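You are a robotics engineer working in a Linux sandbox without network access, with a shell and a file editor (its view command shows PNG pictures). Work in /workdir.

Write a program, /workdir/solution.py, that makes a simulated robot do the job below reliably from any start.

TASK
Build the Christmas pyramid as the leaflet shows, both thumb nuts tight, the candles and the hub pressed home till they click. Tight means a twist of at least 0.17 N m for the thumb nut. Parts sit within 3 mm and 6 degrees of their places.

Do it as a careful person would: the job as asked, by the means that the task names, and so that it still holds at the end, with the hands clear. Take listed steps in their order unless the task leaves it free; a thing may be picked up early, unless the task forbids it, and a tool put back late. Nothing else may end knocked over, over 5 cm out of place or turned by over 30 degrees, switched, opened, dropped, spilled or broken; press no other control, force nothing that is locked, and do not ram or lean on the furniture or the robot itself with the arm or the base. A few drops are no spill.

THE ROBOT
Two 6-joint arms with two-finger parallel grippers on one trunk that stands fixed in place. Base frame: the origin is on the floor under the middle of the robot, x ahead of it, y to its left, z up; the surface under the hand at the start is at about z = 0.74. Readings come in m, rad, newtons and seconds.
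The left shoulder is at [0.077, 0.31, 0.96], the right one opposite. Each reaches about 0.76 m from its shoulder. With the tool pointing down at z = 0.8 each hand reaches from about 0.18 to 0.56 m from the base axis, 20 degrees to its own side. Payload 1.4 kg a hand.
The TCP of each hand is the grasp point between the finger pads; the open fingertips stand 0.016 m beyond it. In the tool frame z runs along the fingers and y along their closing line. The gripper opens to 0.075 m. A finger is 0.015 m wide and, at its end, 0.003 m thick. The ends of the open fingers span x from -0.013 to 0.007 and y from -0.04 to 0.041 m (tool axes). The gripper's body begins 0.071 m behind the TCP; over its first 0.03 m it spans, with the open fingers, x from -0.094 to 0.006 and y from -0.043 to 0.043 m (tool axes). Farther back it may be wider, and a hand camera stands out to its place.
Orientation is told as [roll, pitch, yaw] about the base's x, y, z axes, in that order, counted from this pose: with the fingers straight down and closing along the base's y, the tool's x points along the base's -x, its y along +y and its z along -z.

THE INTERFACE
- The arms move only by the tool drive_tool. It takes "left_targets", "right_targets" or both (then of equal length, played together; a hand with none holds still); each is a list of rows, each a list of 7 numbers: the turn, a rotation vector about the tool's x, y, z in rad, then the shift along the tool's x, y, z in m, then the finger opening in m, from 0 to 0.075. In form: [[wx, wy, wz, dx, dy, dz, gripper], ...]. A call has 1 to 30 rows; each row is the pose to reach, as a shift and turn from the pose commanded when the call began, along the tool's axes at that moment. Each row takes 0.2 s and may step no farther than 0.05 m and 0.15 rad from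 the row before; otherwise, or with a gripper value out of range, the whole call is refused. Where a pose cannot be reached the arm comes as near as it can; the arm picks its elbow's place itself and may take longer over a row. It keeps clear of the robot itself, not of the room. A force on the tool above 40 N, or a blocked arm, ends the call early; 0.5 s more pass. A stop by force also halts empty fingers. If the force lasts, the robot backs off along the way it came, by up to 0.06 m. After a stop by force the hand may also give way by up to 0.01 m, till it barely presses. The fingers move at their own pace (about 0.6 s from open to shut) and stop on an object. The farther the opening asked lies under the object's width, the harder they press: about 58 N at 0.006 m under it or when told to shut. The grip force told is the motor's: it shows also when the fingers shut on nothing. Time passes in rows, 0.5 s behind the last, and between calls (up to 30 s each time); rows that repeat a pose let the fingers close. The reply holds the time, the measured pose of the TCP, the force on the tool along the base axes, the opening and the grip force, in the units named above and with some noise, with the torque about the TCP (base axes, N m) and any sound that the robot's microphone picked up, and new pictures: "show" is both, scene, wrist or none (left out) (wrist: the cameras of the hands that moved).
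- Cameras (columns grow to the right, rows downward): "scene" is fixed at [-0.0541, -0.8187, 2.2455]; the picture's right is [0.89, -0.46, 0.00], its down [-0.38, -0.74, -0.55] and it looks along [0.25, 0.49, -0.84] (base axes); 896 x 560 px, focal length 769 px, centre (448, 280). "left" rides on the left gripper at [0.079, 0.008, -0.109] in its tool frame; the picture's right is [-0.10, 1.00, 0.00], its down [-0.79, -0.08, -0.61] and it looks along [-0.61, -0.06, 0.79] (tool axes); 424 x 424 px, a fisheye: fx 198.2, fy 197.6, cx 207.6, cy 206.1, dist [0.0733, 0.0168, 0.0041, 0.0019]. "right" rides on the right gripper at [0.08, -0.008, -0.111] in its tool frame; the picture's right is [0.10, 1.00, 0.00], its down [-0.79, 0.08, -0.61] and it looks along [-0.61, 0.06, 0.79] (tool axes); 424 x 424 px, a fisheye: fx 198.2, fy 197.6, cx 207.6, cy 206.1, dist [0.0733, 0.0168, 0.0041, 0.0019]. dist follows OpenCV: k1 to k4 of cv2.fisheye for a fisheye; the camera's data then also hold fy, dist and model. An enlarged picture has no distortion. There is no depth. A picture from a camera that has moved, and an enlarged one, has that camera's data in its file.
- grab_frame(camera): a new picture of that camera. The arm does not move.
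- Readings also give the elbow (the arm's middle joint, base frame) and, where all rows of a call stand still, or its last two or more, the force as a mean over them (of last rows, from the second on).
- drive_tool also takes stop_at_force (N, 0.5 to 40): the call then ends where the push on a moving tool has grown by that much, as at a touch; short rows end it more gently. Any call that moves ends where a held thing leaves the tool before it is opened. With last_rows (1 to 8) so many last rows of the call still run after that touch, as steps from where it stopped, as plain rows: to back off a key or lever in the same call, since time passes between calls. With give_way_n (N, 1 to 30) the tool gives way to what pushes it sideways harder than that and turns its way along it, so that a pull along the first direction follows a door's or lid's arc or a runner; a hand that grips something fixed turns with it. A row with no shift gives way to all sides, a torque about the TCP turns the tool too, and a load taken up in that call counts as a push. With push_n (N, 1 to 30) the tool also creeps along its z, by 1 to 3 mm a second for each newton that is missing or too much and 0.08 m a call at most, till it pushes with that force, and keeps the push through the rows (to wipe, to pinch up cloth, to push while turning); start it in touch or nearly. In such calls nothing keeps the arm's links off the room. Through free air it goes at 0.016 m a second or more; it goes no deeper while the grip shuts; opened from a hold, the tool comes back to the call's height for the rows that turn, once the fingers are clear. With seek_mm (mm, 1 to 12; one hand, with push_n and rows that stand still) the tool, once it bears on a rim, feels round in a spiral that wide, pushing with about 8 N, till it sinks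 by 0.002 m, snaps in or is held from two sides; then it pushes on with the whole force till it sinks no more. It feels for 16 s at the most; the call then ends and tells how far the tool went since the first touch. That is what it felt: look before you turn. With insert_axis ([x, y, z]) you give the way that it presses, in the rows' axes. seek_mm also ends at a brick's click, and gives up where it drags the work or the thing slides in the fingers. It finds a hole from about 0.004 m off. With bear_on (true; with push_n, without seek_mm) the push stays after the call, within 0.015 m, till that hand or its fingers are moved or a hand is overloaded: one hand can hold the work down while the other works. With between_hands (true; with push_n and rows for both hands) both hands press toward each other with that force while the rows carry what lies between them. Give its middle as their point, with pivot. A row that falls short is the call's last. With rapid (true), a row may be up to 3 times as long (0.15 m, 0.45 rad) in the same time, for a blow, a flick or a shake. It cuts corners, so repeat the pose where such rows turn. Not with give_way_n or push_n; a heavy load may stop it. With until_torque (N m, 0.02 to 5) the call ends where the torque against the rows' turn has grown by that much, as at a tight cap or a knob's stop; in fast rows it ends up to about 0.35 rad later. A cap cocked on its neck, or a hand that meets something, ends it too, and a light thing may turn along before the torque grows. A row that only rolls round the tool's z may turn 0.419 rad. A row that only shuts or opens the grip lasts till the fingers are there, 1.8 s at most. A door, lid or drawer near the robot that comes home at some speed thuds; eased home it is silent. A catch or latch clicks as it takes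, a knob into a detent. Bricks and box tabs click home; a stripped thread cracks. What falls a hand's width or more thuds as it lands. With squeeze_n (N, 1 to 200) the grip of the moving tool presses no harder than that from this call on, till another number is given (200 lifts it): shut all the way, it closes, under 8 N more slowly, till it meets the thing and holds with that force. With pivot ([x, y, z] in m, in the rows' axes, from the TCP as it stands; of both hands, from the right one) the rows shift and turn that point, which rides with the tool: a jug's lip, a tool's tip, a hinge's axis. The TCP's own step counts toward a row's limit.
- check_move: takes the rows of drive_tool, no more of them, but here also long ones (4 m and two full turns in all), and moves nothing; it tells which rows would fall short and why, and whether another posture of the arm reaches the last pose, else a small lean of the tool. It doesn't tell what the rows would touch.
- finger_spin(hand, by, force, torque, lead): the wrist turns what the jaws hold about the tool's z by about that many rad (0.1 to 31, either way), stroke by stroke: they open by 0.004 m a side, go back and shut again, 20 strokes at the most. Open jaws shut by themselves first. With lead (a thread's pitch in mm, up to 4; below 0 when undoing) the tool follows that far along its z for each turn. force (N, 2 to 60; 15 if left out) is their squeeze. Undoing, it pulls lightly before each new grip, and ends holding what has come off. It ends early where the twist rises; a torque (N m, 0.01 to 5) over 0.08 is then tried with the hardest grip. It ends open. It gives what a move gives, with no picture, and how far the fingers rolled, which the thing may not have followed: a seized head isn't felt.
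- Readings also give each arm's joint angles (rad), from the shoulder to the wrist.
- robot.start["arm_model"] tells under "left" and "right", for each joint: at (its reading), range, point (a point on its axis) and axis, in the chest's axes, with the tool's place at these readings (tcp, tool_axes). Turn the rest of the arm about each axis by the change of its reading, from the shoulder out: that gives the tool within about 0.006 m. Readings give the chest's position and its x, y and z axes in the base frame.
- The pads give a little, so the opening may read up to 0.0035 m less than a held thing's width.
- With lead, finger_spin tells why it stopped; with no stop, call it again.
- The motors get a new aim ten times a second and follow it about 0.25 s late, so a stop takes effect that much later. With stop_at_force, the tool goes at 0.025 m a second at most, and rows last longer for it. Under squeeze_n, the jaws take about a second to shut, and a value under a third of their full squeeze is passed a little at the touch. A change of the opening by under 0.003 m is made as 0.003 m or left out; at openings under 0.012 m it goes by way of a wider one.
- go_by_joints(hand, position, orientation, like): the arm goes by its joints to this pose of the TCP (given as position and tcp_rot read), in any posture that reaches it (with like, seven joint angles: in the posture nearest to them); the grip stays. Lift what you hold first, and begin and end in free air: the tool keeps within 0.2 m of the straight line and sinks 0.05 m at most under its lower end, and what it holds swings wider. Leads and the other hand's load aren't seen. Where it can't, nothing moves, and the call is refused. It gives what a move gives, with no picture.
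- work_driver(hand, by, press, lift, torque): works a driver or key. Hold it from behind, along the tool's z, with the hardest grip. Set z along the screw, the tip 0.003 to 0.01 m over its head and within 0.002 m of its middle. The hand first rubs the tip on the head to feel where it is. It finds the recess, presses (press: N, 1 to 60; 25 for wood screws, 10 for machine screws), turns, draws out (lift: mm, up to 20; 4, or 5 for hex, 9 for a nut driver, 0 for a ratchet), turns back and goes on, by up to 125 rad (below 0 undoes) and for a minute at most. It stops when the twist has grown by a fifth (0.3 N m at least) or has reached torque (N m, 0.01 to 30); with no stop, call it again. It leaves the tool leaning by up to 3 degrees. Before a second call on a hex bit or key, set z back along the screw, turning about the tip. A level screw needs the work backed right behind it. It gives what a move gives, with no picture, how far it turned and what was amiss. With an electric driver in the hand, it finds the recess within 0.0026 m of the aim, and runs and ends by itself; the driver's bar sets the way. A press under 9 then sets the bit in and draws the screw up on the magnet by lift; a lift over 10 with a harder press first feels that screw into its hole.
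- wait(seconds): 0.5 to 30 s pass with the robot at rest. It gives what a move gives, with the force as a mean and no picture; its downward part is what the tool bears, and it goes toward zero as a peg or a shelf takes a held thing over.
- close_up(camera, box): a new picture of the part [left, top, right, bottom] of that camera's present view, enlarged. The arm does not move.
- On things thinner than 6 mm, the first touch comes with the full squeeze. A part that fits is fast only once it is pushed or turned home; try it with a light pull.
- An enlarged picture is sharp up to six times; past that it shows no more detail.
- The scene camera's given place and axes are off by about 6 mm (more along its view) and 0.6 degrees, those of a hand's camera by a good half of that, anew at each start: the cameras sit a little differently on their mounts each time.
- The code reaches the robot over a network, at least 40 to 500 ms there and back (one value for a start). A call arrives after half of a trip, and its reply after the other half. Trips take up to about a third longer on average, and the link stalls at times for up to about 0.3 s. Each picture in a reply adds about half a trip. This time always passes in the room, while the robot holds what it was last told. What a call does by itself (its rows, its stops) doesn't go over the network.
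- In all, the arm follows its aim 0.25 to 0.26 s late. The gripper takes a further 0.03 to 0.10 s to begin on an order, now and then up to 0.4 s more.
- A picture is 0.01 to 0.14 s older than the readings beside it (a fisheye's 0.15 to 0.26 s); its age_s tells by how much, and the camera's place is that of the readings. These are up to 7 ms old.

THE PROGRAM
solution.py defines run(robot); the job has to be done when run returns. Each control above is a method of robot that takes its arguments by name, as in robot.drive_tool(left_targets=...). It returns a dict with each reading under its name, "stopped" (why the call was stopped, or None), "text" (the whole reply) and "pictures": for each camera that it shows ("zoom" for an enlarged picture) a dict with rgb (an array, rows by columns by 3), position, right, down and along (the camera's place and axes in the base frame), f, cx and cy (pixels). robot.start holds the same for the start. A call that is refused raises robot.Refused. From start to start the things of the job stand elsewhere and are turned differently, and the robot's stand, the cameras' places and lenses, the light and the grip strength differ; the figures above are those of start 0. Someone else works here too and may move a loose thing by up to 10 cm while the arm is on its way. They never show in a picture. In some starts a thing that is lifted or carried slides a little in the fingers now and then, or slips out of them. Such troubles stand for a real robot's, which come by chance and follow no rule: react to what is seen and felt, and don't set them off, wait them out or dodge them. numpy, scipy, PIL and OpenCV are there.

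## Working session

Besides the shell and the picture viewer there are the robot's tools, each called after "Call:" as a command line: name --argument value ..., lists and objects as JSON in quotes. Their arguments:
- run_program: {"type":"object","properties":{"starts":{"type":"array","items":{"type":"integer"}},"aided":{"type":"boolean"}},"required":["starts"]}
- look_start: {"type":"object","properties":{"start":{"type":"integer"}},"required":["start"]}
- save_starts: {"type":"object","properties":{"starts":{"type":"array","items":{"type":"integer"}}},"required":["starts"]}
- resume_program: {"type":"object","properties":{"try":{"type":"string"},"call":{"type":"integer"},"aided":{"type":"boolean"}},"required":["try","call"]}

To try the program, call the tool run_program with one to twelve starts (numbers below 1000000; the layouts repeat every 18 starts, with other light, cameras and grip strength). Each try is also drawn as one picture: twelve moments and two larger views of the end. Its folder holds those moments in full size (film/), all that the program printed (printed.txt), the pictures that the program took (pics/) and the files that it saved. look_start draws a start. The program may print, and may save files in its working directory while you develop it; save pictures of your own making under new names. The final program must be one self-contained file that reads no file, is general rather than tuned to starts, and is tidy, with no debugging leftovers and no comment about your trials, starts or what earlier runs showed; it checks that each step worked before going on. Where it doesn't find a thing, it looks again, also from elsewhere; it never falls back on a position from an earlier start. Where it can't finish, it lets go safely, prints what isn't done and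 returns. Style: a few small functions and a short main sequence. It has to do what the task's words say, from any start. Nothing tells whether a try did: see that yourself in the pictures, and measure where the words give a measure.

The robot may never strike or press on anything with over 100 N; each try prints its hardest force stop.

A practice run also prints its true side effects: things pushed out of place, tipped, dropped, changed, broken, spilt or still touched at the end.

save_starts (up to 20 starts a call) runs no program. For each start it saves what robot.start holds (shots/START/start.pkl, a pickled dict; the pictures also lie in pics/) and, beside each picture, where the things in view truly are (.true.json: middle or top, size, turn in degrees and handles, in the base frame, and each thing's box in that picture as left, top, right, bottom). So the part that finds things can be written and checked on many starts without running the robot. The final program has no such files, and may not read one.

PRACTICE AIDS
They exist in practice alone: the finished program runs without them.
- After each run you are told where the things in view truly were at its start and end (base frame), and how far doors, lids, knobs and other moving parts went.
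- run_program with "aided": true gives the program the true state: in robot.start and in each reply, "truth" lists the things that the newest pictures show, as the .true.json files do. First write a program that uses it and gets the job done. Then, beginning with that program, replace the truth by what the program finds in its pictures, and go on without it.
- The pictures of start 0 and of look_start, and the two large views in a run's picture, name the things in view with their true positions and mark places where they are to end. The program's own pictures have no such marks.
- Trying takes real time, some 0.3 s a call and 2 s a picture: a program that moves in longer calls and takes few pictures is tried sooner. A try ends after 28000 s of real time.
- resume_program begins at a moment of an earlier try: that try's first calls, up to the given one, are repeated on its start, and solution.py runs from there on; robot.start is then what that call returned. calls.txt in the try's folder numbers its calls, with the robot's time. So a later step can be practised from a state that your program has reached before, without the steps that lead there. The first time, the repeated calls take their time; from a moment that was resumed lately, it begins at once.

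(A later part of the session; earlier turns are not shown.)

View /tmp/m1.png

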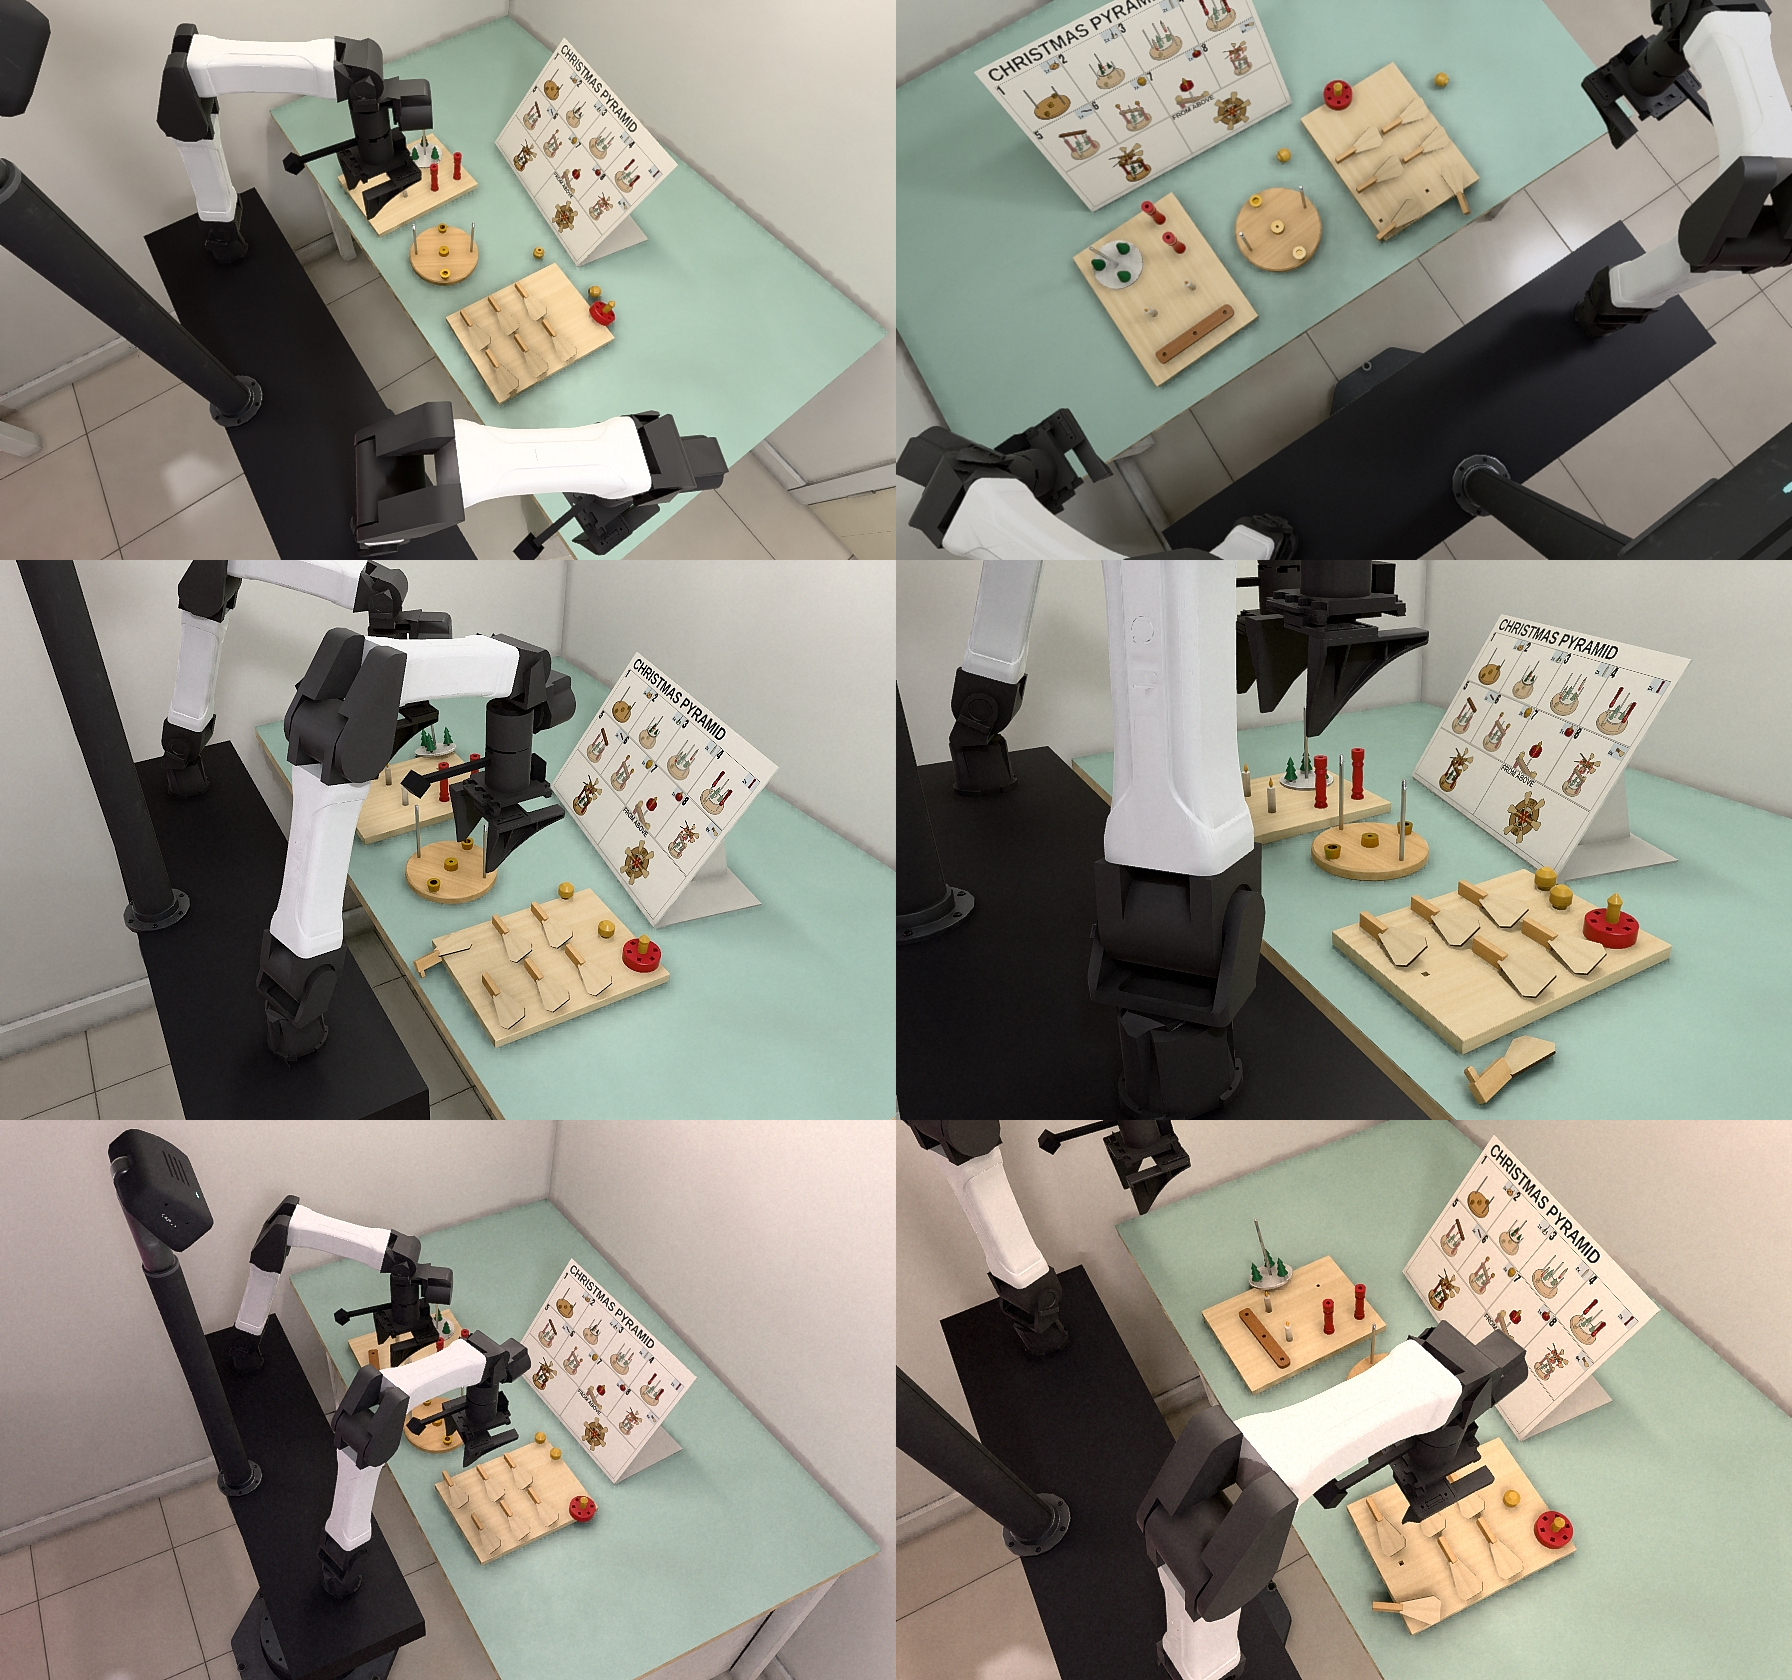

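View /tmp/m2.png

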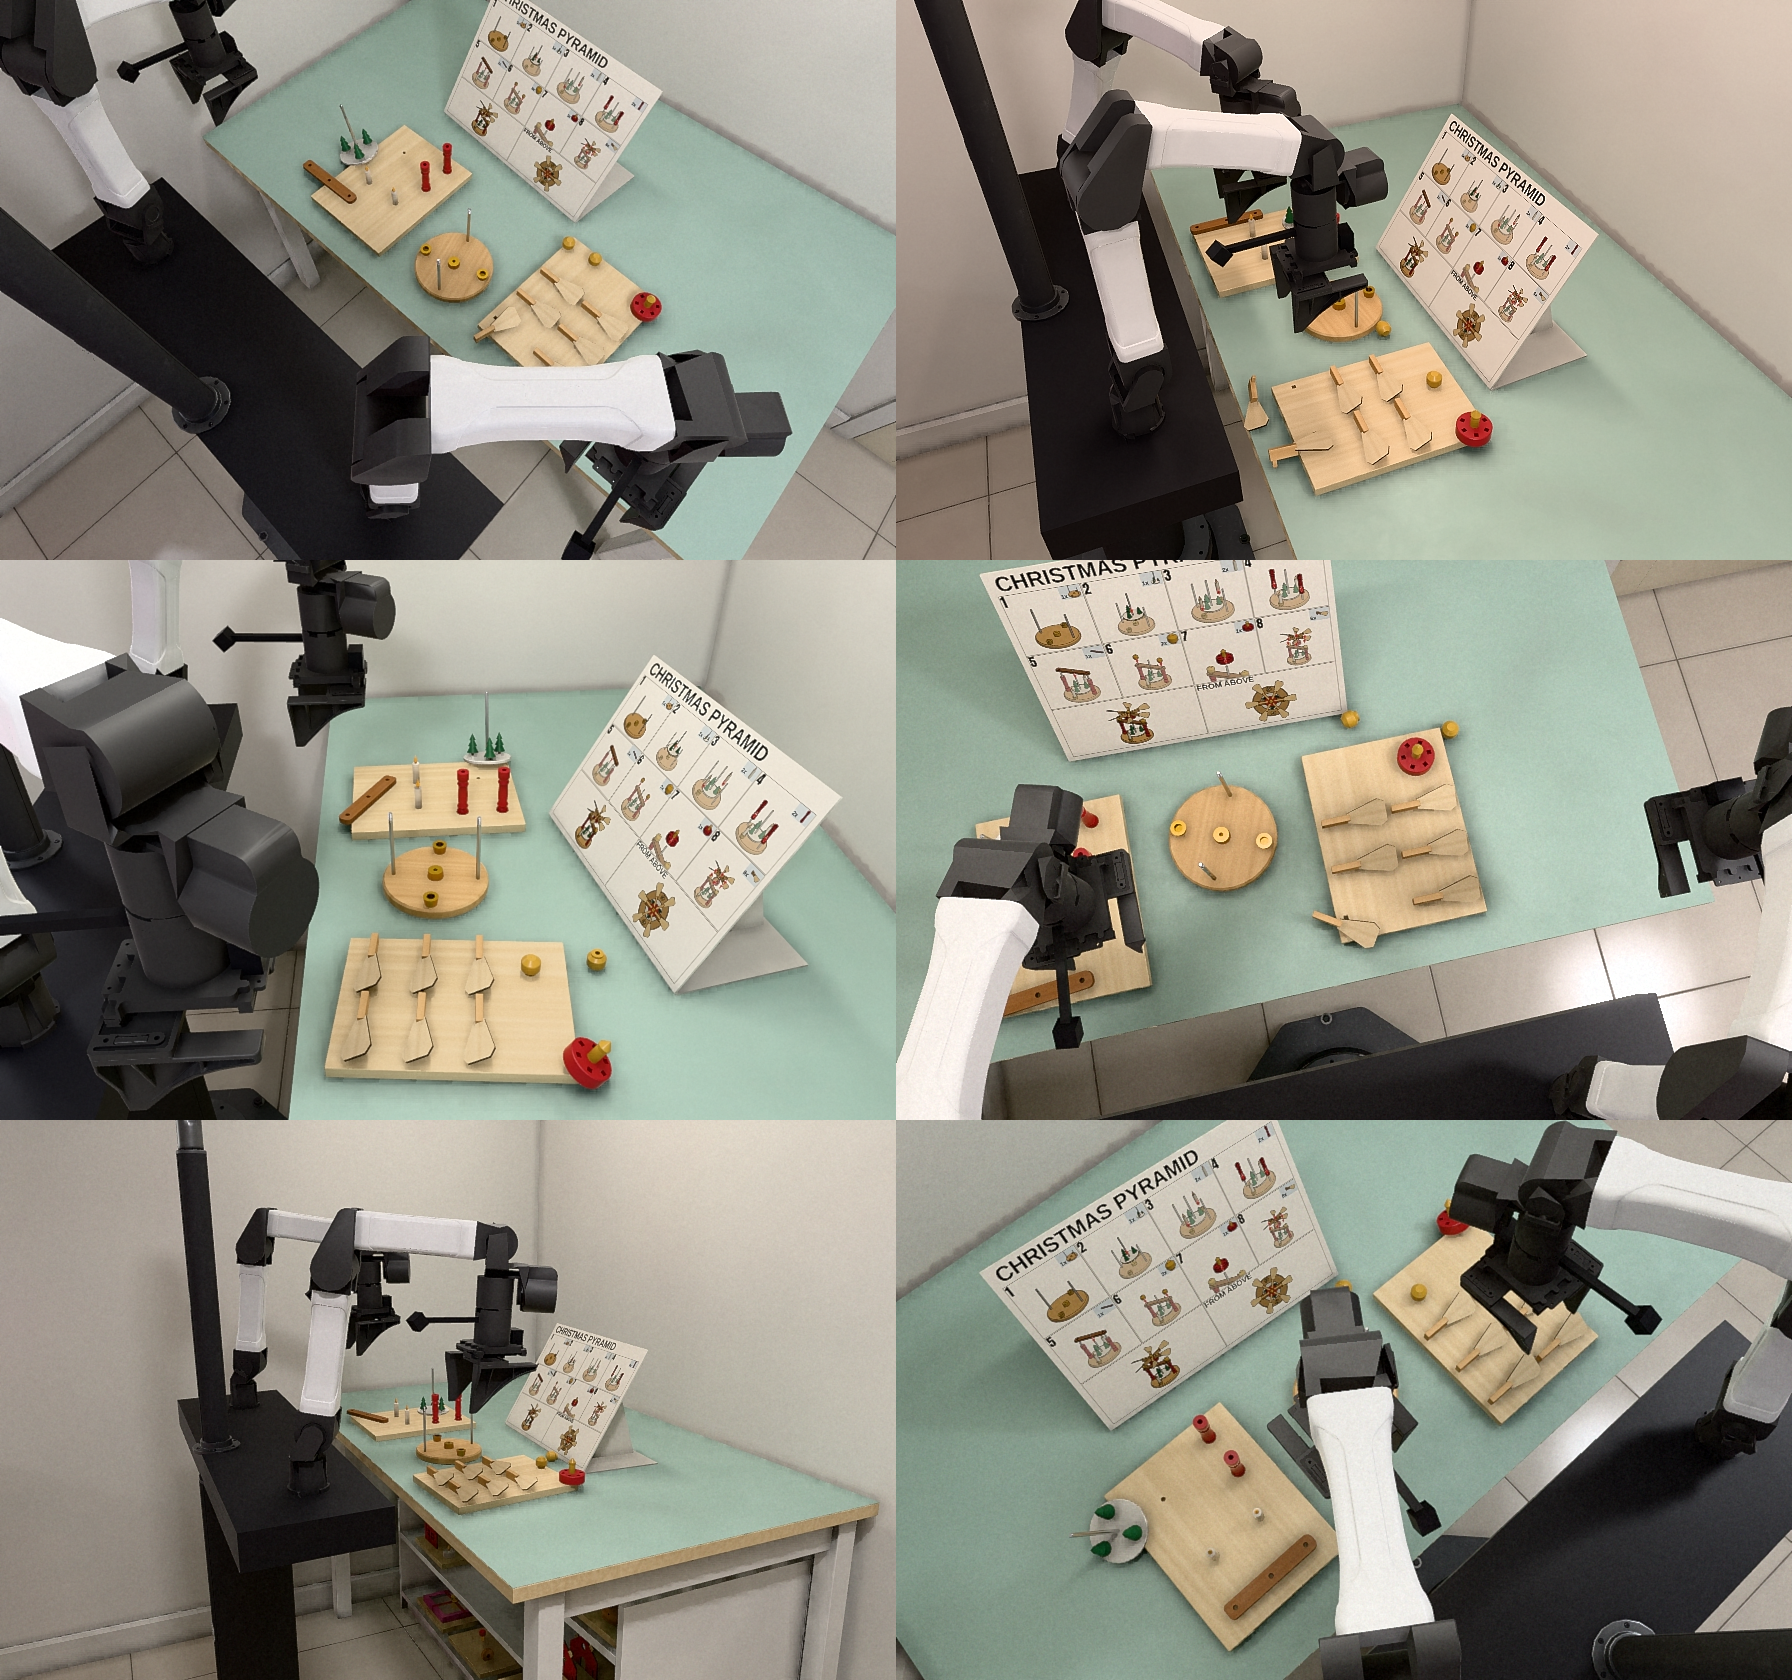

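```bash
cd /workdir; python3 -c "
import json,pickle
for s in range(18):
    T={}
    for c in ['scene','left','right']:
        for t in json.load(open(f'shots/{s}/pics/000_{c}.true.json'))['things']:
            T[(t['name'],tuple(t['centre']))]=t
    d=pickle.load(open(f'shots/{s}/start.pkl','rb'))
    print('---',s,len(T),d['left_position'],d['right_position'],d['chest position'],d['pictures']['scene']['position'],d['pictures']['scene']['f'])
    for k in sorted(T):
        t=T[k]
        if t['name'] in('battery candle','column') and t['tilt']==0: continue
        if t['name']=='vane' and t['tilt']==0 and abs(t['centre'][2]-0.762)<0.0011 : 
            print('  v',t['centre'][:2],t['yaw'],end=';'); continue
        print('  ',t['name'],t['centre'],t['yaw'],t['tilt'],t['foot_top_z'])
    print()
"
```

```text
--- 0 16 [0.2726, 0.4459, 0.9574] [0.3405, -0.2013, 0.9835] [-0.0, 0.0, 0.9602] [-0.0541 -0.8187  2.2455] 769.3
   cross bar [0.34, 0.38, 0.757] 150.0 15 [0.739, 0.775]
   pyramid base [0.41, 0.026, 0.802] -72.0 0 [0.74, 0.864]
   thumb nut [0.54, -0.233, 0.768] -49.0 0 [0.756, 0.781]
   thumb nut [0.62, -0.136, 0.752] 39.0 90 [0.736, 0.769]
   turntable [0.487, 0.307, 0.813] -88.0 0 [0.746, 0.88]
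  v [0.312, -0.223] -84.0;  v [0.323, -0.325] -84.0;  v [0.38, -0.216] -84.0;  v [0.39, -0.318] -84.0;  v [0.458, -0.311] -84.0;  v [0.474, -0.17] -99.0;   vane hub [0.528, -0.309, 0.781] -84.0 0 [0.756, 0.806]

--- 1 16 [0.2664, 0.462, 0.9981] [0.2603, -0.4645, 1.0179] [0.0003, 0.0001, 0.96] [0.0535 0.5267 1.6258] 652.3
   cross bar [0.355, 0.276, 0.761] -68.0 0 [0.756, 0.766]
   pyramid base [0.529, 0.034, 0.802] -25.0 0 [0.74, 0.864]
   thumb nut [0.353, -0.261, 0.768] -106.0 0 [0.756, 0.781]
   thumb nut [0.547, -0.172, 0.768] -2.0 0 [0.756, 0.781]
   turntable [0.55, 0.396, 0.806] -36.0 15 [0.726, 0.887]
  v [0.349, -0.17] -90.0;  v [0.417, -0.272] -90.0;  v [0.417, -0.17] -90.0;  v [0.476, -0.133] -76.0;  v [0.485, -0.272] -90.0;   vane [0.607, -0.17, 0.75] 81.0 11 [0.724, 0.777]
   vane hub [0.583, -0.309, 0.781] -121.0 0 [0.756, 0.806]

--- 2 16 [0.3139, 0.1152, 0.9624] [0.3644, -0.2164, 0.9623] [-0.0, 0.0001, 0.9601] [ 0.125  -0.8937  1.6905] 769.3
   cross bar [0.331, 0.296, 0.761] 73.0 0 [0.756, 0.766]
   pyramid base [0.443, 0.043, 0.802] 10.0 0 [0.74, 0.864]
   thumb nut [0.584, -0.035, 0.753] -2.0 0 [0.74, 0.765]
   thumb nut [0.591, -0.209, 0.768] -73.0 0 [0.756, 0.781]
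   turntable [0.467, 0.394, 0.807] 151.0 16 [0.726, 0.888]
   vane [0.318, -0.081, 0.751] -167.0 162 [0.729, 0.774]
  v [0.349, -0.272] -90.0;  v [0.417, -0.272] -90.0;  v [0.417, -0.17] -90.0;  v [0.485, -0.272] -90.0;  v [0.485, -0.17] -90.0;   vane hub [0.612, -0.308, 0.775] 115.0 29 [0.735, 0.814]

--- 3 16 [0.3079, 0.1242, 0.9617] [0.2798, -0.1799, 1.0234] [0.0001, -0.0001, 0.9599] [ 0.4289 -0.7402  1.358 ] 656.1
   cross bar [0.331, 0.363, 0.761] -76.0 0 [0.756, 0.766]
   pyramid base [0.418, 0.012, 0.802] -91.0 0 [0.74, 0.864]
   thumb nut [0.541, -0.148, 0.768] -141.0 0 [0.756, 0.781]
   thumb nut [0.586, -0.209, 0.768] -104.0 0 [0.756, 0.781]
   turntable [0.535, 0.305, 0.813] -90.0 0 [0.746, 0.88]
  v [0.334, -0.273] -96.0;  v [0.338, -0.137] -112.0;  v [0.402, -0.28] -96.0;  v [0.412, -0.178] -96.0;  v [0.47, -0.287] -96.0;  v [0.48, -0.185] -96.0;   vane hub [0.573, -0.314, 0.781] -110.0 0 [0.756, 0.806]

--- 4 16 [0.2664, 0.4554, 0.9598] [0.2543, -0.4707, 0.9603] [-0.0, 0.0001, 0.96] [ 0.2349 -0.5485  1.6595] 684.6
   cross bar [0.335, 0.38, 0.745] 5.0 180 [0.74, 0.75]
   pyramid base [0.51, 0.023, 0.802] 84.0 0 [0.74, 0.864]
   thumb nut [0.534, -0.18, 0.768] 26.0 0 [0.756, 0.781]
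   thumb nut [0.577, -0.169, 0.768] -175.0 0 [0.756, 0.781]
   turntable [0.495, 0.391, 0.807] -122.0 17 [0.726, 0.889]
  v [0.332, -0.137] -22.0;  v [0.35, -0.264] -88.0;  v [0.415, -0.16] -88.0;  v [0.418, -0.262] -88.0;  v [0.483, -0.158] -88.0;  v [0.486, -0.26] -88.0;   vane hub [0.582, -0.263, 0.781] -23.0 0 [0.756, 0.806]

--- 5 16 [0.3152, 0.1072, 0.9627] [0.2483, -0.4813, 0.9607] [-0.0001, -0.0001, 0.9601] [0.2345 0.0037 1.8106] 589.6
   cross bar [0.333, 0.246, 0.761] 65.0 0 [0.756, 0.766]
   pyramid base [0.458, 0.014, 0.802] 159.0 0 [0.74, 0.864]
   thumb nut [0.533, -0.251, 0.768] -77.0 0 [0.756, 0.781]
   thumb nut [0.588, -0.216, 0.768] 27.0 0 [0.756, 0.781]
   turntable [0.531, 0.308, 0.813] -83.0 0 [0.746, 0.88]
  v [0.344, -0.289] -97.0;  v [0.356, -0.187] -97.0;  v [0.411, -0.297] -97.0;  v [0.423, -0.195] -97.0;  v [0.479, -0.304] -97.0;  v [0.491, -0.203] -97.0;   vane hub [0.604, -0.326, 0.775] 32.0 30 [0.735, 0.815]

--- 6 16 [0.2983, 0.1485, 1.0165] [0.2819, -0.435, 0.9595] [0.0, -0.0001, 0.9601] [ 0.1106 -0.4104  1.6909] 505.4
   cross bar [0.391, 0.458, 0.76] 68.0 12 [0.739, 0.782]
   pyramid base [0.452, 0.12, 0.802] 150.0 0 [0.74, 0.864]
   thumb nut [0.632, 0.004, 0.752] -37.0 180 [0.74, 0.765]
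   thumb nut [0.672, -0.142, 0.752] 54.0 90 [0.74, 0.764]
   turntable [0.573, 0.395, 0.813] -90.0 0 [0.746, 0.88]
  v [0.39, -0.177] -94.0;  v [0.397, -0.075] -94.0;  v [0.458, -0.182] -94.0;  v [0.465, -0.08] -94.0;  v [0.525, -0.186] -94.0;  v [0.533, -0.085] -94.0;   vane hub [0.652, -0.193, 0.775] -165.0 30 [0.737, 0.813]

--- 7 16 [0.2682, 0.4584, 0.9599] [0.2595, -0.4679, 0.9842] [-0.0001, 0.0001, 0.96] [0.1759 0.1051 1.8339] 616.0
   cross bar [0.408, 0.253, 0.761] -88.0 0 [0.756, 0.766]
   pyramid base [0.49, 0.033, 0.802] 96.0 0 [0.74, 0.864]
   thumb nut [0.565, -0.381, 0.753] 118.0 90 [0.738, 0.767]
   thumb nut [0.602, -0.051, 0.752] 180.0 90 [0.74, 0.764]
   turntable [0.59, 0.304, 0.813] -88.0 0 [0.746, 0.88]
   vane [0.368, -0.28, 0.754] -17.0 31 [0.728, 0.78]
  v [0.379, -0.15] -83.0;  v [0.467, -0.272] -90.0;  v [0.467, -0.17] -90.0;  v [0.535, -0.272] -90.0;  v [0.535, -0.17] -90.0;   vane hub [0.641, -0.197, 0.781] -28.0 0 [0.756, 0.806]

--- 8 16 [0.3174, 0.0979, 0.9632] [0.3463, -0.1921, 0.9625] [-0.0, -0.0003, 0.9601] [-0.0366 -0.9022  1.5721] 769.3
   cross bar [0.344, 0.323, 0.761] -105.0 0 [0.756, 0.766]
   pyramid base [0.415, 0.01, 0.802] 126.0 0 [0.74, 0.864]
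   thumb nut [0.542, -0.143, 0.768] 49.0 0 [0.756, 0.781]
   thumb nut [0.546, -0.245, 0.768] -90.0 0 [0.756, 0.781]
   turntable [0.565, 0.392, 0.807] 79.0 17 [0.728, 0.886]
   vane [0.31, -0.167, 0.754] 10.0 30 [0.728, 0.78]
  v [0.337, -0.289] -92.0;  v [0.405, -0.292] -92.0;  v [0.409, -0.19] -92.0;  v [0.473, -0.295] -92.0;  v [0.477, -0.193] -92.0;   vane hub [0.56, -0.311, 0.781] -23.0 0 [0.756, 0.806]

--- 9 16 [0.3561, 0.176, 0.9623] [0.2504, -0.106, 1.0154] [-0.0, -0.0, 0.9599] [-0.0523 -0.6388  1.165 ] 745.8
   cross bar [0.367, 0.43, 0.758] 73.0 11 [0.74, 0.777]
   pyramid base [0.478, 0.098, 0.802] 94.0 0 [0.74, 0.864]
   thumb nut [0.558, -0.157, 0.768] -91.0 0 [0.756, 0.781]
   thumb nut [0.577, -0.116, 0.768] 141.0 0 [0.756, 0.781]
   turntable [0.535, 0.355, 0.813] -90.0 0 [0.746, 0.88]
   vane [0.329, -0.305, 0.751] 14.0 136 [0.726, 0.776]
  v [0.349, -0.116] -91.0;  v [0.415, -0.219] -91.0;  v [0.417, -0.117] -91.0;  v [0.483, -0.221] -91.0;  v [0.485, -0.119] -91.0;   vane hub [0.553, -0.228, 0.781] -91.0 0 [0.756, 0.806]

--- 10 16 [0.3224, 0.0963, 0.9624] [0.3469, -0.1882, 0.9621] [-0.0001, -0.0, 0.9601] [-0.0491 -0.9738  2.1363] 769.3
   cross bar [0.332, 0.231, 0.761] -108.0 0 [0.756, 0.766]
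   pyramid base [0.403, 0.032, 0.802] -3.0 0 [0.74, 0.864]
   thumb nut [0.587, -0.117, 0.768] -67.0 0 [0.756, 0.781]
   thumb nut [0.596, -0.17, 0.768] -53.0 0 [0.756, 0.781]
   turntable [0.531, 0.304, 0.813] -92.0 0 [0.746, 0.88]
  v [0.355, -0.153] -90.0;  v [0.364, -0.275] -89.0;  v [0.43, -0.171] -89.0;  v [0.432, -0.273] -89.0;  v [0.497, -0.169] -89.0;  v [0.5, -0.271] -89.0;   vane hub [0.574, -0.313, 0.781] -144.0 0 [0.756, 0.806]

--- 11 16 [0.2859, 0.4293, 0.9614] [0.357, -0.2418, 0.9616] [-0.0001, -0.0, 0.9599] [ 0.1532 -0.4657  1.6498] 611.8
   cross bar [0.386, 0.193, 0.761] -87.0 0 [0.756, 0.766]
   pyramid base [0.52, -0.014, 0.802] 86.0 0 [0.74, 0.864]
   thumb nut [0.563, -0.286, 0.768] 20.0 0 [0.756, 0.781]
   thumb nut [0.581, -0.153, 0.753] 171.0 90 [0.737, 0.768]
   turntable [0.469, 0.341, 0.808] -84.0 18 [0.729, 0.886]
  v [0.333, -0.336] -36.0;  v [0.372, -0.217] -96.0;  v [0.429, -0.325] -96.0;  v [0.44, -0.224] -96.0;  v [0.497, -0.332] -96.0;  v [0.507, -0.231] -96.0;   vane hub [0.586, -0.357, 0.781] 38.0 0 [0.756, 0.806]

--- 12 16 [0.2911, 0.4131, 0.9585] [0.2217, -0.5041, 1.0275] [0.0001, -0.0001, 0.9601] [ 0.0297 -0.444   1.7048] 561.1
   cross bar [0.416, 0.26, 0.761] -89.0 0 [0.756, 0.766]
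   pyramid base [0.449, -0.071, 0.802] 16.0 0 [0.74, 0.864]
   thumb nut [0.635, -0.21, 0.768] -175.0 0 [0.756, 0.781]
   thumb nut [0.641, -0.27, 0.768] 71.0 0 [0.756, 0.781]
   turntable [0.519, 0.295, 0.807] 89.0 16 [0.73, 0.883]
  v [0.4, -0.222] -15.0;  v [0.411, -0.35] -93.0;  v [0.479, -0.353] -93.0;  v [0.483, -0.251] -93.0;  v [0.547, -0.356] -93.0;  v [0.551, -0.254] -93.0;   vane hub [0.623, -0.4, 0.781] -118.0 0 [0.756, 0.806]

--- 13 16 [0.275, 0.0205, 0.9633] [0.2908, -0.2677, 0.9613] [-0.0, -0.0001, 0.96] [ 0.07   -1.0431  1.6518] 769.3
   cross bar [0.315, 0.253, 0.761] -178.0 0 [0.756, 0.766]
   pyramid base [0.436, -0.073, 0.802] -82.0 0 [0.74, 0.864]
   thumb nut [0.488, -0.153, 0.752] -1.0 90 [0.74, 0.764]
   thumb nut [0.508, -0.307, 0.768] -90.0 0 [0.756, 0.781]
   turntable [0.463, 0.201, 0.813] -89.0 0 [0.746, 0.88]
   vane [0.232, -0.234, 0.751] -100.0 164 [0.73, 0.773]
   vane [0.269, -0.35, 0.754] -4.0 33 [0.729, 0.78]
  v [0.367, -0.372] -90.0;  v [0.367, -0.27] -90.0;  v [0.435, -0.372] -90.0;  v [0.435, -0.27] -90.0;   vane hub [0.519, -0.417, 0.781] 70.0 0 [0.756, 0.806]

--- 14 16 [0.3111, 0.13, 0.9621] [0.2573, -0.4733, 1.0121] [0.0001, -0.0001, 0.9598] [ 0.4432 -0.833   1.4351] 753.4
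   cross bar [0.392, 0.244, 0.761] -122.0 0 [0.756, 0.766]
   pyramid base [0.491, 0.032, 0.802] -10.0 0 [0.74, 0.864]
   thumb nut [0.596, -0.172, 0.768] -163.0 0 [0.756, 0.781]
   thumb nut [0.685, -0.155, 0.752] -7.0 180 [0.74, 0.765]
   turntable [0.61, 0.392, 0.807] -119.0 17 [0.726, 0.888]
  v [0.386, -0.25] -97.0;  v [0.398, -0.148] -97.0;  v [0.453, -0.257] -97.0;  v [0.465, -0.156] -97.0;  v [0.521, -0.265] -97.0;  v [0.533, -0.164] -97.0;   vane hub [0.642, -0.32, 0.775] 6.0 31 [0.738, 0.813]

--- 15 16 [0.3416, 0.1979, 0.9626] [0.2738, -0.4518, 1.0068] [0.0001, -0.0001, 0.96] [ 0.225  -0.0523  1.833 ] 769.3
   cross bar [0.334, 0.354, 0.761] -84.0 0 [0.756, 0.766]
   pyramid base [0.501, 0.069, 0.802] -21.0 0 [0.74, 0.864]
   thumb nut [0.589, -0.29, 0.753] -32.0 0 [0.74, 0.765]
   thumb nut [0.637, -0.148, 0.752] 14.0 90 [0.74, 0.764]
   turntable [0.535, 0.355, 0.813] -90.0 0 [0.746, 0.88]
  v [0.337, -0.074] -123.0;  v [0.349, -0.222] -90.0;  v [0.417, -0.222] -90.0;  v [0.417, -0.12] -90.0;  v [0.485, -0.222] -90.0;  v [0.485, -0.12] -90.0;   vane hub [0.555, -0.228, 0.781] -90.0 0 [0.756, 0.806]

--- 16 16 [0.2901, 0.1706, 1.0043] [0.2782, -0.4419, 1.0201] [-0.0001, -0.0, 0.9601] [-0.2159 -1.4801  1.3182] 769.3
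   cross bar [0.4, 0.424, 0.761] -67.0 0 [0.756, 0.766]
   pyramid base [0.49, 0.089, 0.802] -177.0 0 [0.74, 0.864]
   thumb nut [0.612, -0.128, 0.768] 74.0 0 [0.756, 0.781]
   thumb nut [0.679, -0.063, 0.753] 72.0 90 [0.739, 0.766]
   turntable [0.585, 0.405, 0.813] -90.0 0 [0.746, 0.88]
  v [0.381, -0.099] -87.0;  v [0.386, -0.201] -87.0;  v [0.449, -0.096] -87.0;  v [0.454, -0.198] -87.0;  v [0.516, -0.092] -87.0;  v [0.522, -0.194] -87.0;   vane hub [0.627, -0.226, 0.781] -140.0 0 [0.756, 0.806]

--- 17 16 [0.3153, 0.1059, 0.9891] [0.2955, -0.1563, 0.9951] [-0.0, -0.0, 0.9599] [0.1884 0.2583 1.7999] 750.1
   cross bar [0.321, 0.259, 0.761] -89.0 0 [0.756, 0.766]
   pyramid base [0.454, 0.009, 0.802] 112.0 0 [0.74, 0.864]
   thumb nut [0.498, -0.179, 0.768] 165.0 0 [0.756, 0.781]
   thumb nut [0.585, -0.103, 0.753] 133.0 137 [0.733, 0.774]
   turntable [0.509, 0.395, 0.807] 73.0 17 [0.727, 0.887]
  v [0.302, -0.186] -90.0;  v [0.303, -0.288] -90.0;  v [0.37, -0.186] -90.0;  v [0.371, -0.288] -90.0;  v [0.438, -0.185] -90.0;  v [0.439, -0.287] -90.0;   vane hub [0.564, -0.311, 0.776] -11.0 33 [0.738, 0.813]
```

```bash
cd /workdir; cat > solution.py <<'E'
def run(robot):
    for box in [[100,0,260,100],[200,0,360,100],[290,0,450,100],[120,70,280,170],[210,60,370,160],[300,50,460,150],[170,120,330,220],[300,100,460,200],[260,200,400,340],[400,150,600,400]]:
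        r=robot.close_up(camera='scene',box=box)
E
```

```text
(no output)
```

Call:
run_program --starts '[15]'

```text
start 15: the program ran to its end; ended at 3 s after 10 calls; force stops 0; side effects: none; picture: runs/003_start15/film.png
truly, at the start (base frame, m): pyramid base middle [0.501, 0.069, 0.802], turned -21.0 degrees; turntable middle [0.535, 0.355, 0.813], turned -90.0 degrees; column middle [0.497, 0.25, 0.789], turned -90.0 degrees; column middle [0.563, 0.25, 0.789], turned -90.0 degrees; cross bar middle [0.334, 0.354, 0.761], turned -84.0 degrees; vane middle [0.337, -0.074, 0.762], turned -123.0 degrees; vane middle [0.349, -0.222, 0.762], turned -90.0 degrees; vane middle [0.417, -0.12, 0.762], turned -90.0 degrees; vane middle [0.417, -0.222, 0.762], turned -90.0 degrees; vane middle [0.485, -0.12, 0.762], turned -90.0 degrees; vane middle [0.485, -0.222, 0.762], turned -90.0 degrees; thumb nut middle [0.589, -0.29, 0.753], turned -32.0 degrees; battery candle middle [0.425, 0.35, 0.776], turned -90.0 degrees; thumb nut middle [0.637, -0.148, 0.752], turned 14.0 degrees; battery candle middle [0.425, 0.27, 0.776], turned -90.0 degrees; vane hub middle [0.555, -0.228, 0.781], turned -90.0 degrees
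truly, at the end (base frame, m): pyramid base middle [0.501, 0.069, 0.802], turned -21.0 degrees; turntable middle [0.535, 0.355, 0.813], turned -90.0 degrees; column middle [0.497, 0.25, 0.789], turned -90.0 degrees; column middle [0.563, 0.25, 0.789], turned -90.0 degrees; cross bar middle [0.334, 0.354, 0.761], turned -84.0 degrees; vane middle [0.337, -0.074, 0.762], turned -123.0 degrees; vane middle [0.349, -0.222, 0.762], turned -90.0 degrees; vane middle [0.417, -0.12, 0.762], turned -90.0 degrees; vane middle [0.417, -0.222, 0.762], turned -90.0 degrees; vane middle [0.485, -0.12, 0.762], turned -90.0 degrees; vane middle [0.485, -0.222, 0.762], turned -90.0 degrees; thumb nut middle [0.589, -0.29, 0.753], turned -32.0 degrees; battery candle middle [0.425, 0.35, 0.776], turned -90.0 degrees; thumb nut middle [0.637, -0.148, 0.752], turned 14.0 degrees; battery candle middle [0.425, 0.27, 0.776], turned -90.0 degrees; vane hub middle [0.555, -0.228, 0.781], turned -90.0 degrees
```

```bash
cd /workdir; cat > /tmp/mont.py <<'E'
import sys
from PIL import Image
out,cols=sys.argv[1],int(sys.argv[2]); fs=sys.argv[3:]
ims=[Image.open(f).convert('RGB') for f in fs]
w=max(i.width for i in ims);h=max(i.height for i in ims)
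W=Image.new('RGB',(w*cols,h*((len(ims)+cols-1)//cols)))
for k,i in enumerate(ims): W.paste(i,((k%cols)*w,(k//cols)*h))
W.save(out)
E
cp /tmp/mont.py /workdir/mont.py
P=runs/003_start15/pics; python3 mont.py /tmp/a.png 2 $P/001_zoom.png $P/003_zoom.png $P/004_zoom.png $P/006_zoom.png $P/007_zoom.png $P/008_zoom.png
```

```text
(no output)
```

View /tmp/a.png

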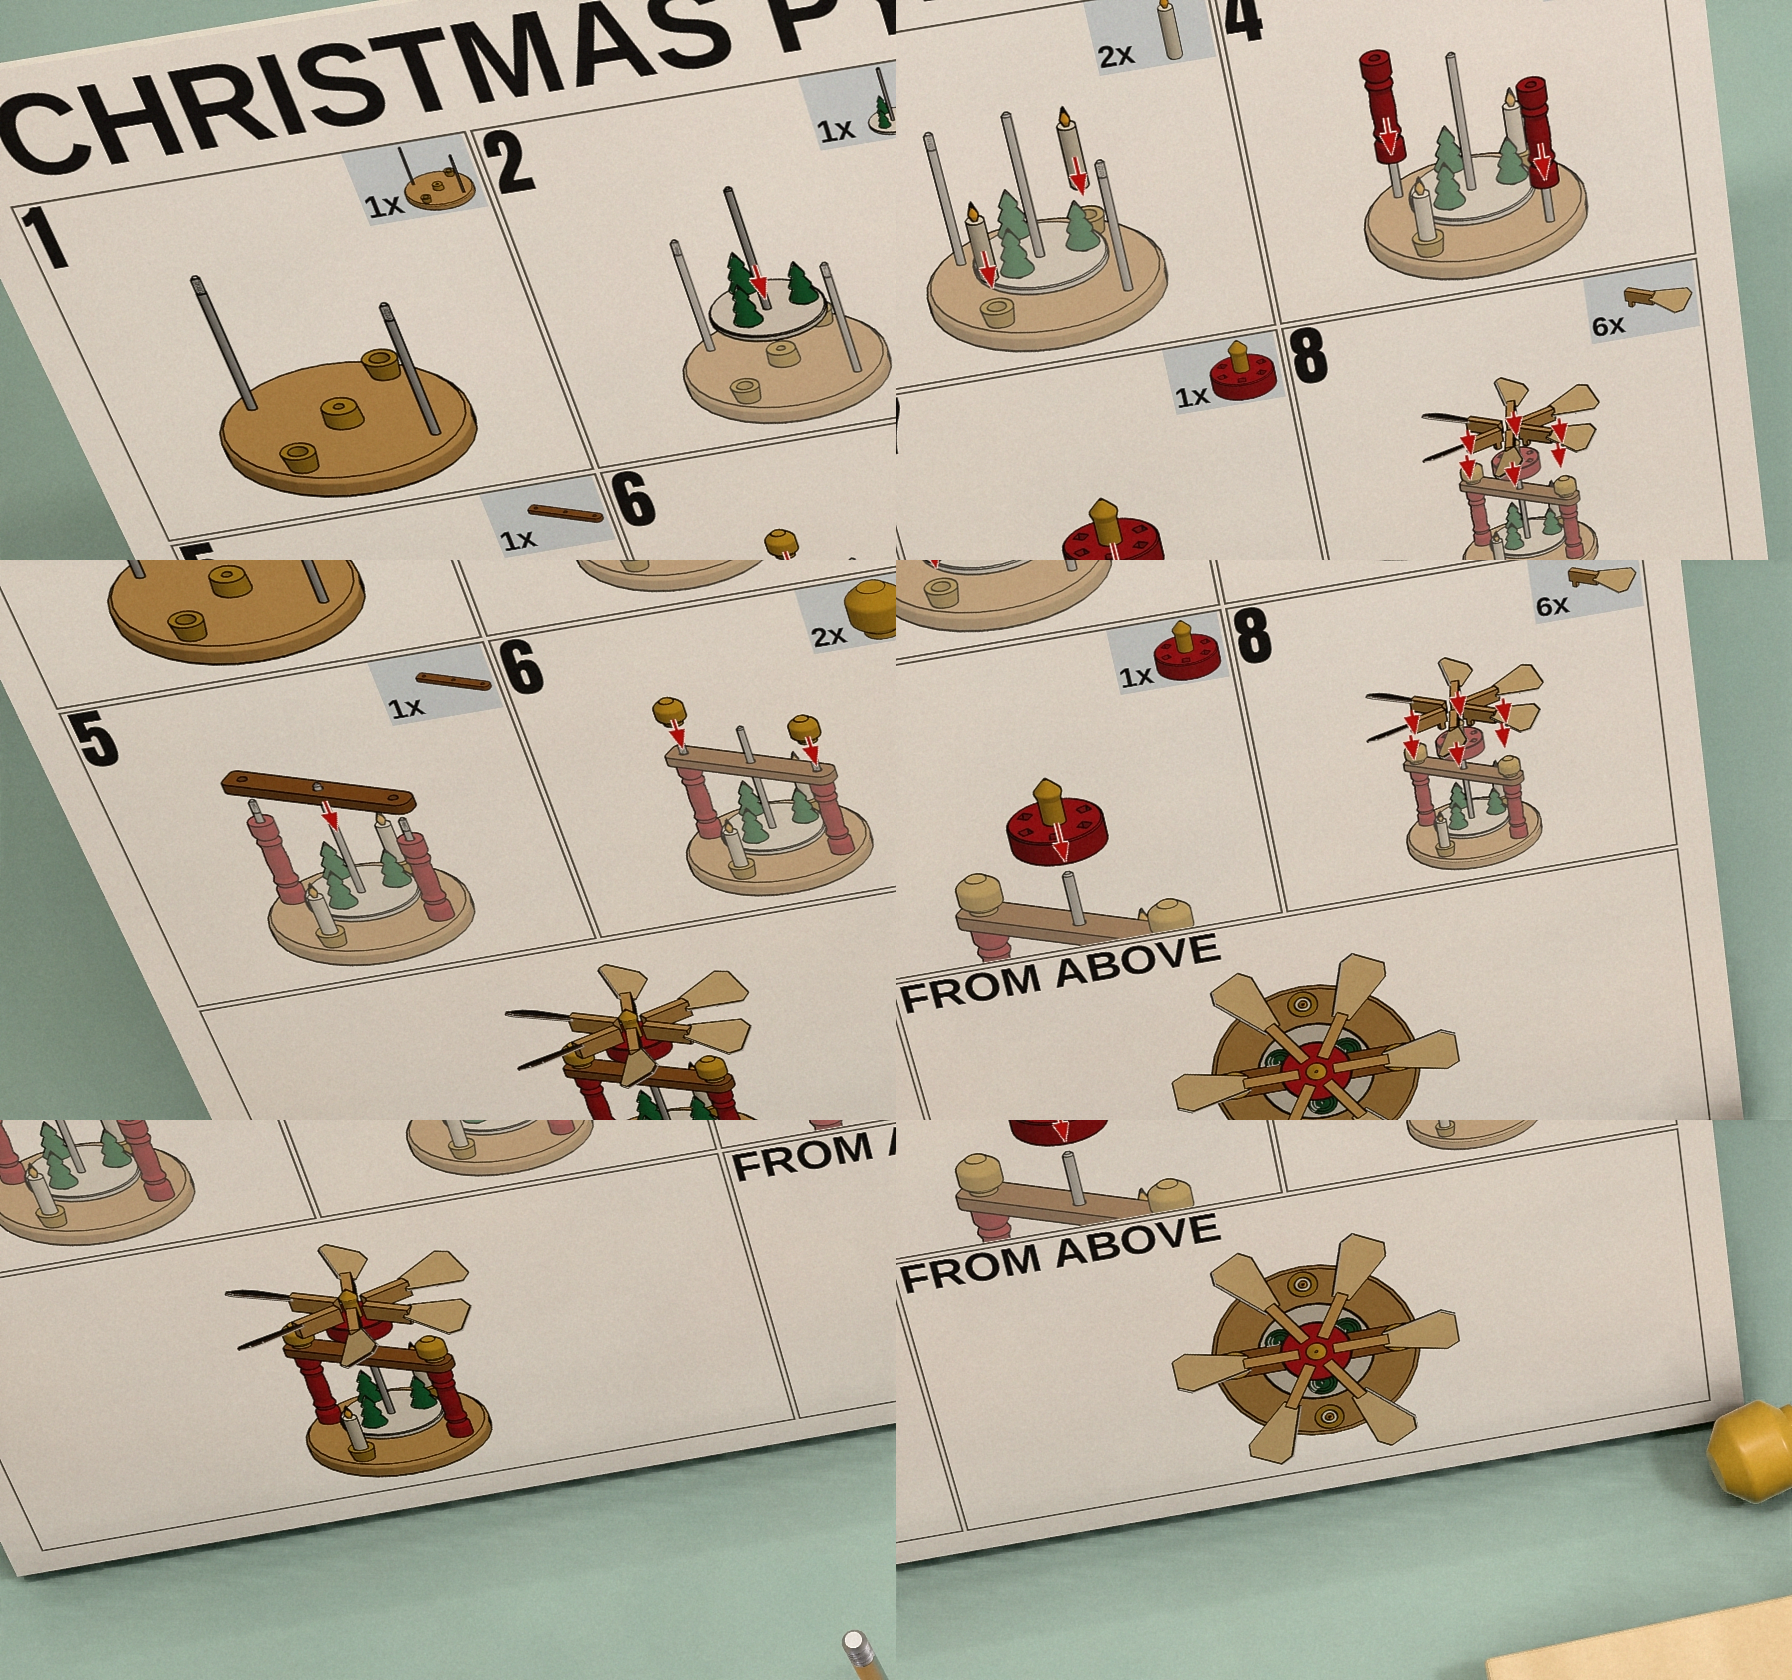

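Call:
look_start --start 14

```text
t: 0.0
left_position: [0.3111, 0.13, 0.9621]
left_tcp_rot: [0.001, -0.017, 0.0]
left_force: [-0.2, 0.2, -0.4]
left_wrist_torque: [0.0, 0.03, 0.0]
left_gripper_width: 0.075
left_gripper_force: 0.1
left_joint angles: [0.527, 0.25, 0.0, 1.611, 1.265, 1.581, 0.527]
left_elbow: [0.1339, 0.257, 1.216]
right_position: [0.2573, -0.4733, 1.0121]
right_tcp_rot: [-0.011, 0.0, -0.003]
right_force: [1.5, -0.1, -0.1]
right_wrist_torque: [0.02, 0.02, 0.0]
right_gripper_width: 0.075
right_gripper_force: 0.1
right_joint angles: [-0.618, 0.096, 0.0, 1.599, 1.442, 1.58, -0.614]
right_elbow: [0.0972, -0.3262, 1.2229]
chest position: [0.0001, -0.0001, 0.9598]
chest axes: [[1.0, 0.0, 0.0], [0.0, 1.0, 0.0], [0.0, 0.0, 1.0]]
pictures: runs/004_start14/pics/000_scene.png, runs/004_start14/pics/000_right.png, runs/004_start14/pics/000_left.png
```

```bash
cd /workdir; cat > solution.py <<'E'
import os, time, pickle, numpy as np
from scipy.spatial.transform import Rotation as Rot
R0=np.diag([-1.,1,-1])
def pose(r,h): return np.array(r[h+'_position']), Rot.from_euler('xyz',r[h+'_tcp_rot']).as_matrix()@R0
class A:
    def __init__(s,robot): s.robot=robot; s.r=robot.start; s.cmd={h:pose(s.r,h) for h in('left','right')}; s.log=[]
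    def go(s,h,p,rpy,g=0.075,show='none'):
        p0,Ra=s.cmd[h]; R=Rot.from_euler('xyz',rpy,degrees=True).as_matrix()@R0
        w=Rot.from_matrix(Ra.T@R).as_rotvec(); d=Ra.T@(np.array(p)-p0)
        n=int(max(np.linalg.norm(w)/0.12,np.linalg.norm(d)/0.03))+1
        rows=[list(w*k/n)+list(d*k/n)+[g] for k in range(1,n+1)]
        t=time.time()
        s.r=s.robot.drive_tool(**{h+'_targets':rows},show=show); s.cmd[h]=(np.array(p),R)
        pm,Rm=pose(s.r,h)
        print(h,p,rpy,'err mm',np.round((pm-p)*1e3,1),'deg',np.round(Rot.from_matrix(Rm@R.T).as_rotvec(degrees=True),2),s.r[h+'_force'],s.r[h+'_joint angles'],s.r['stopped'],round(time.time()-t,2))
def run(robot):
    print(os.getcwd(),os.listdir('.'),os.cpu_count())
    a=A(robot)
    a.go('left',[0.38,0.30,0.96],[0,0,0])
    print(a.r['text'])
    a.go('right',[0.42,-0.2,0.90],[0,0,0],show='both')
    print(a.r['text'])
    a.go('right',[0.44,-0.15,0.82],[0,0,0],show='wrist')
    for b in [[140,60,280,200],[60,60,200,200],[140,130,280,270]]:
        t=time.time(); robot.close_up(camera='right',box=b); print(time.time()-t)
    a.go('right',[0.53,-0.22,0.84],[0,-10,0],show='wrist')
    for b in [[140,130,280,270],[170,160,240,230]]:
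        robot.close_up(camera='right',box=b)
    a.go('right',[0.35,-0.3,0.95],[0,0,0])
    a.go('left',[0.46,0.10,0.93],[0,0,-20],show='both')
    for b in [[140,130,280,270],[170,160,240,230]]:
        robot.close_up(camera='left',box=b)
    a.go('left',[0.46,0.3,0.93],[0,-10,0],show='both')
    for b in [[140,130,280,270],[140,40,280,180]]:
        robot.close_up(camera='left',box=b)
E
```

```text
(no output)
```

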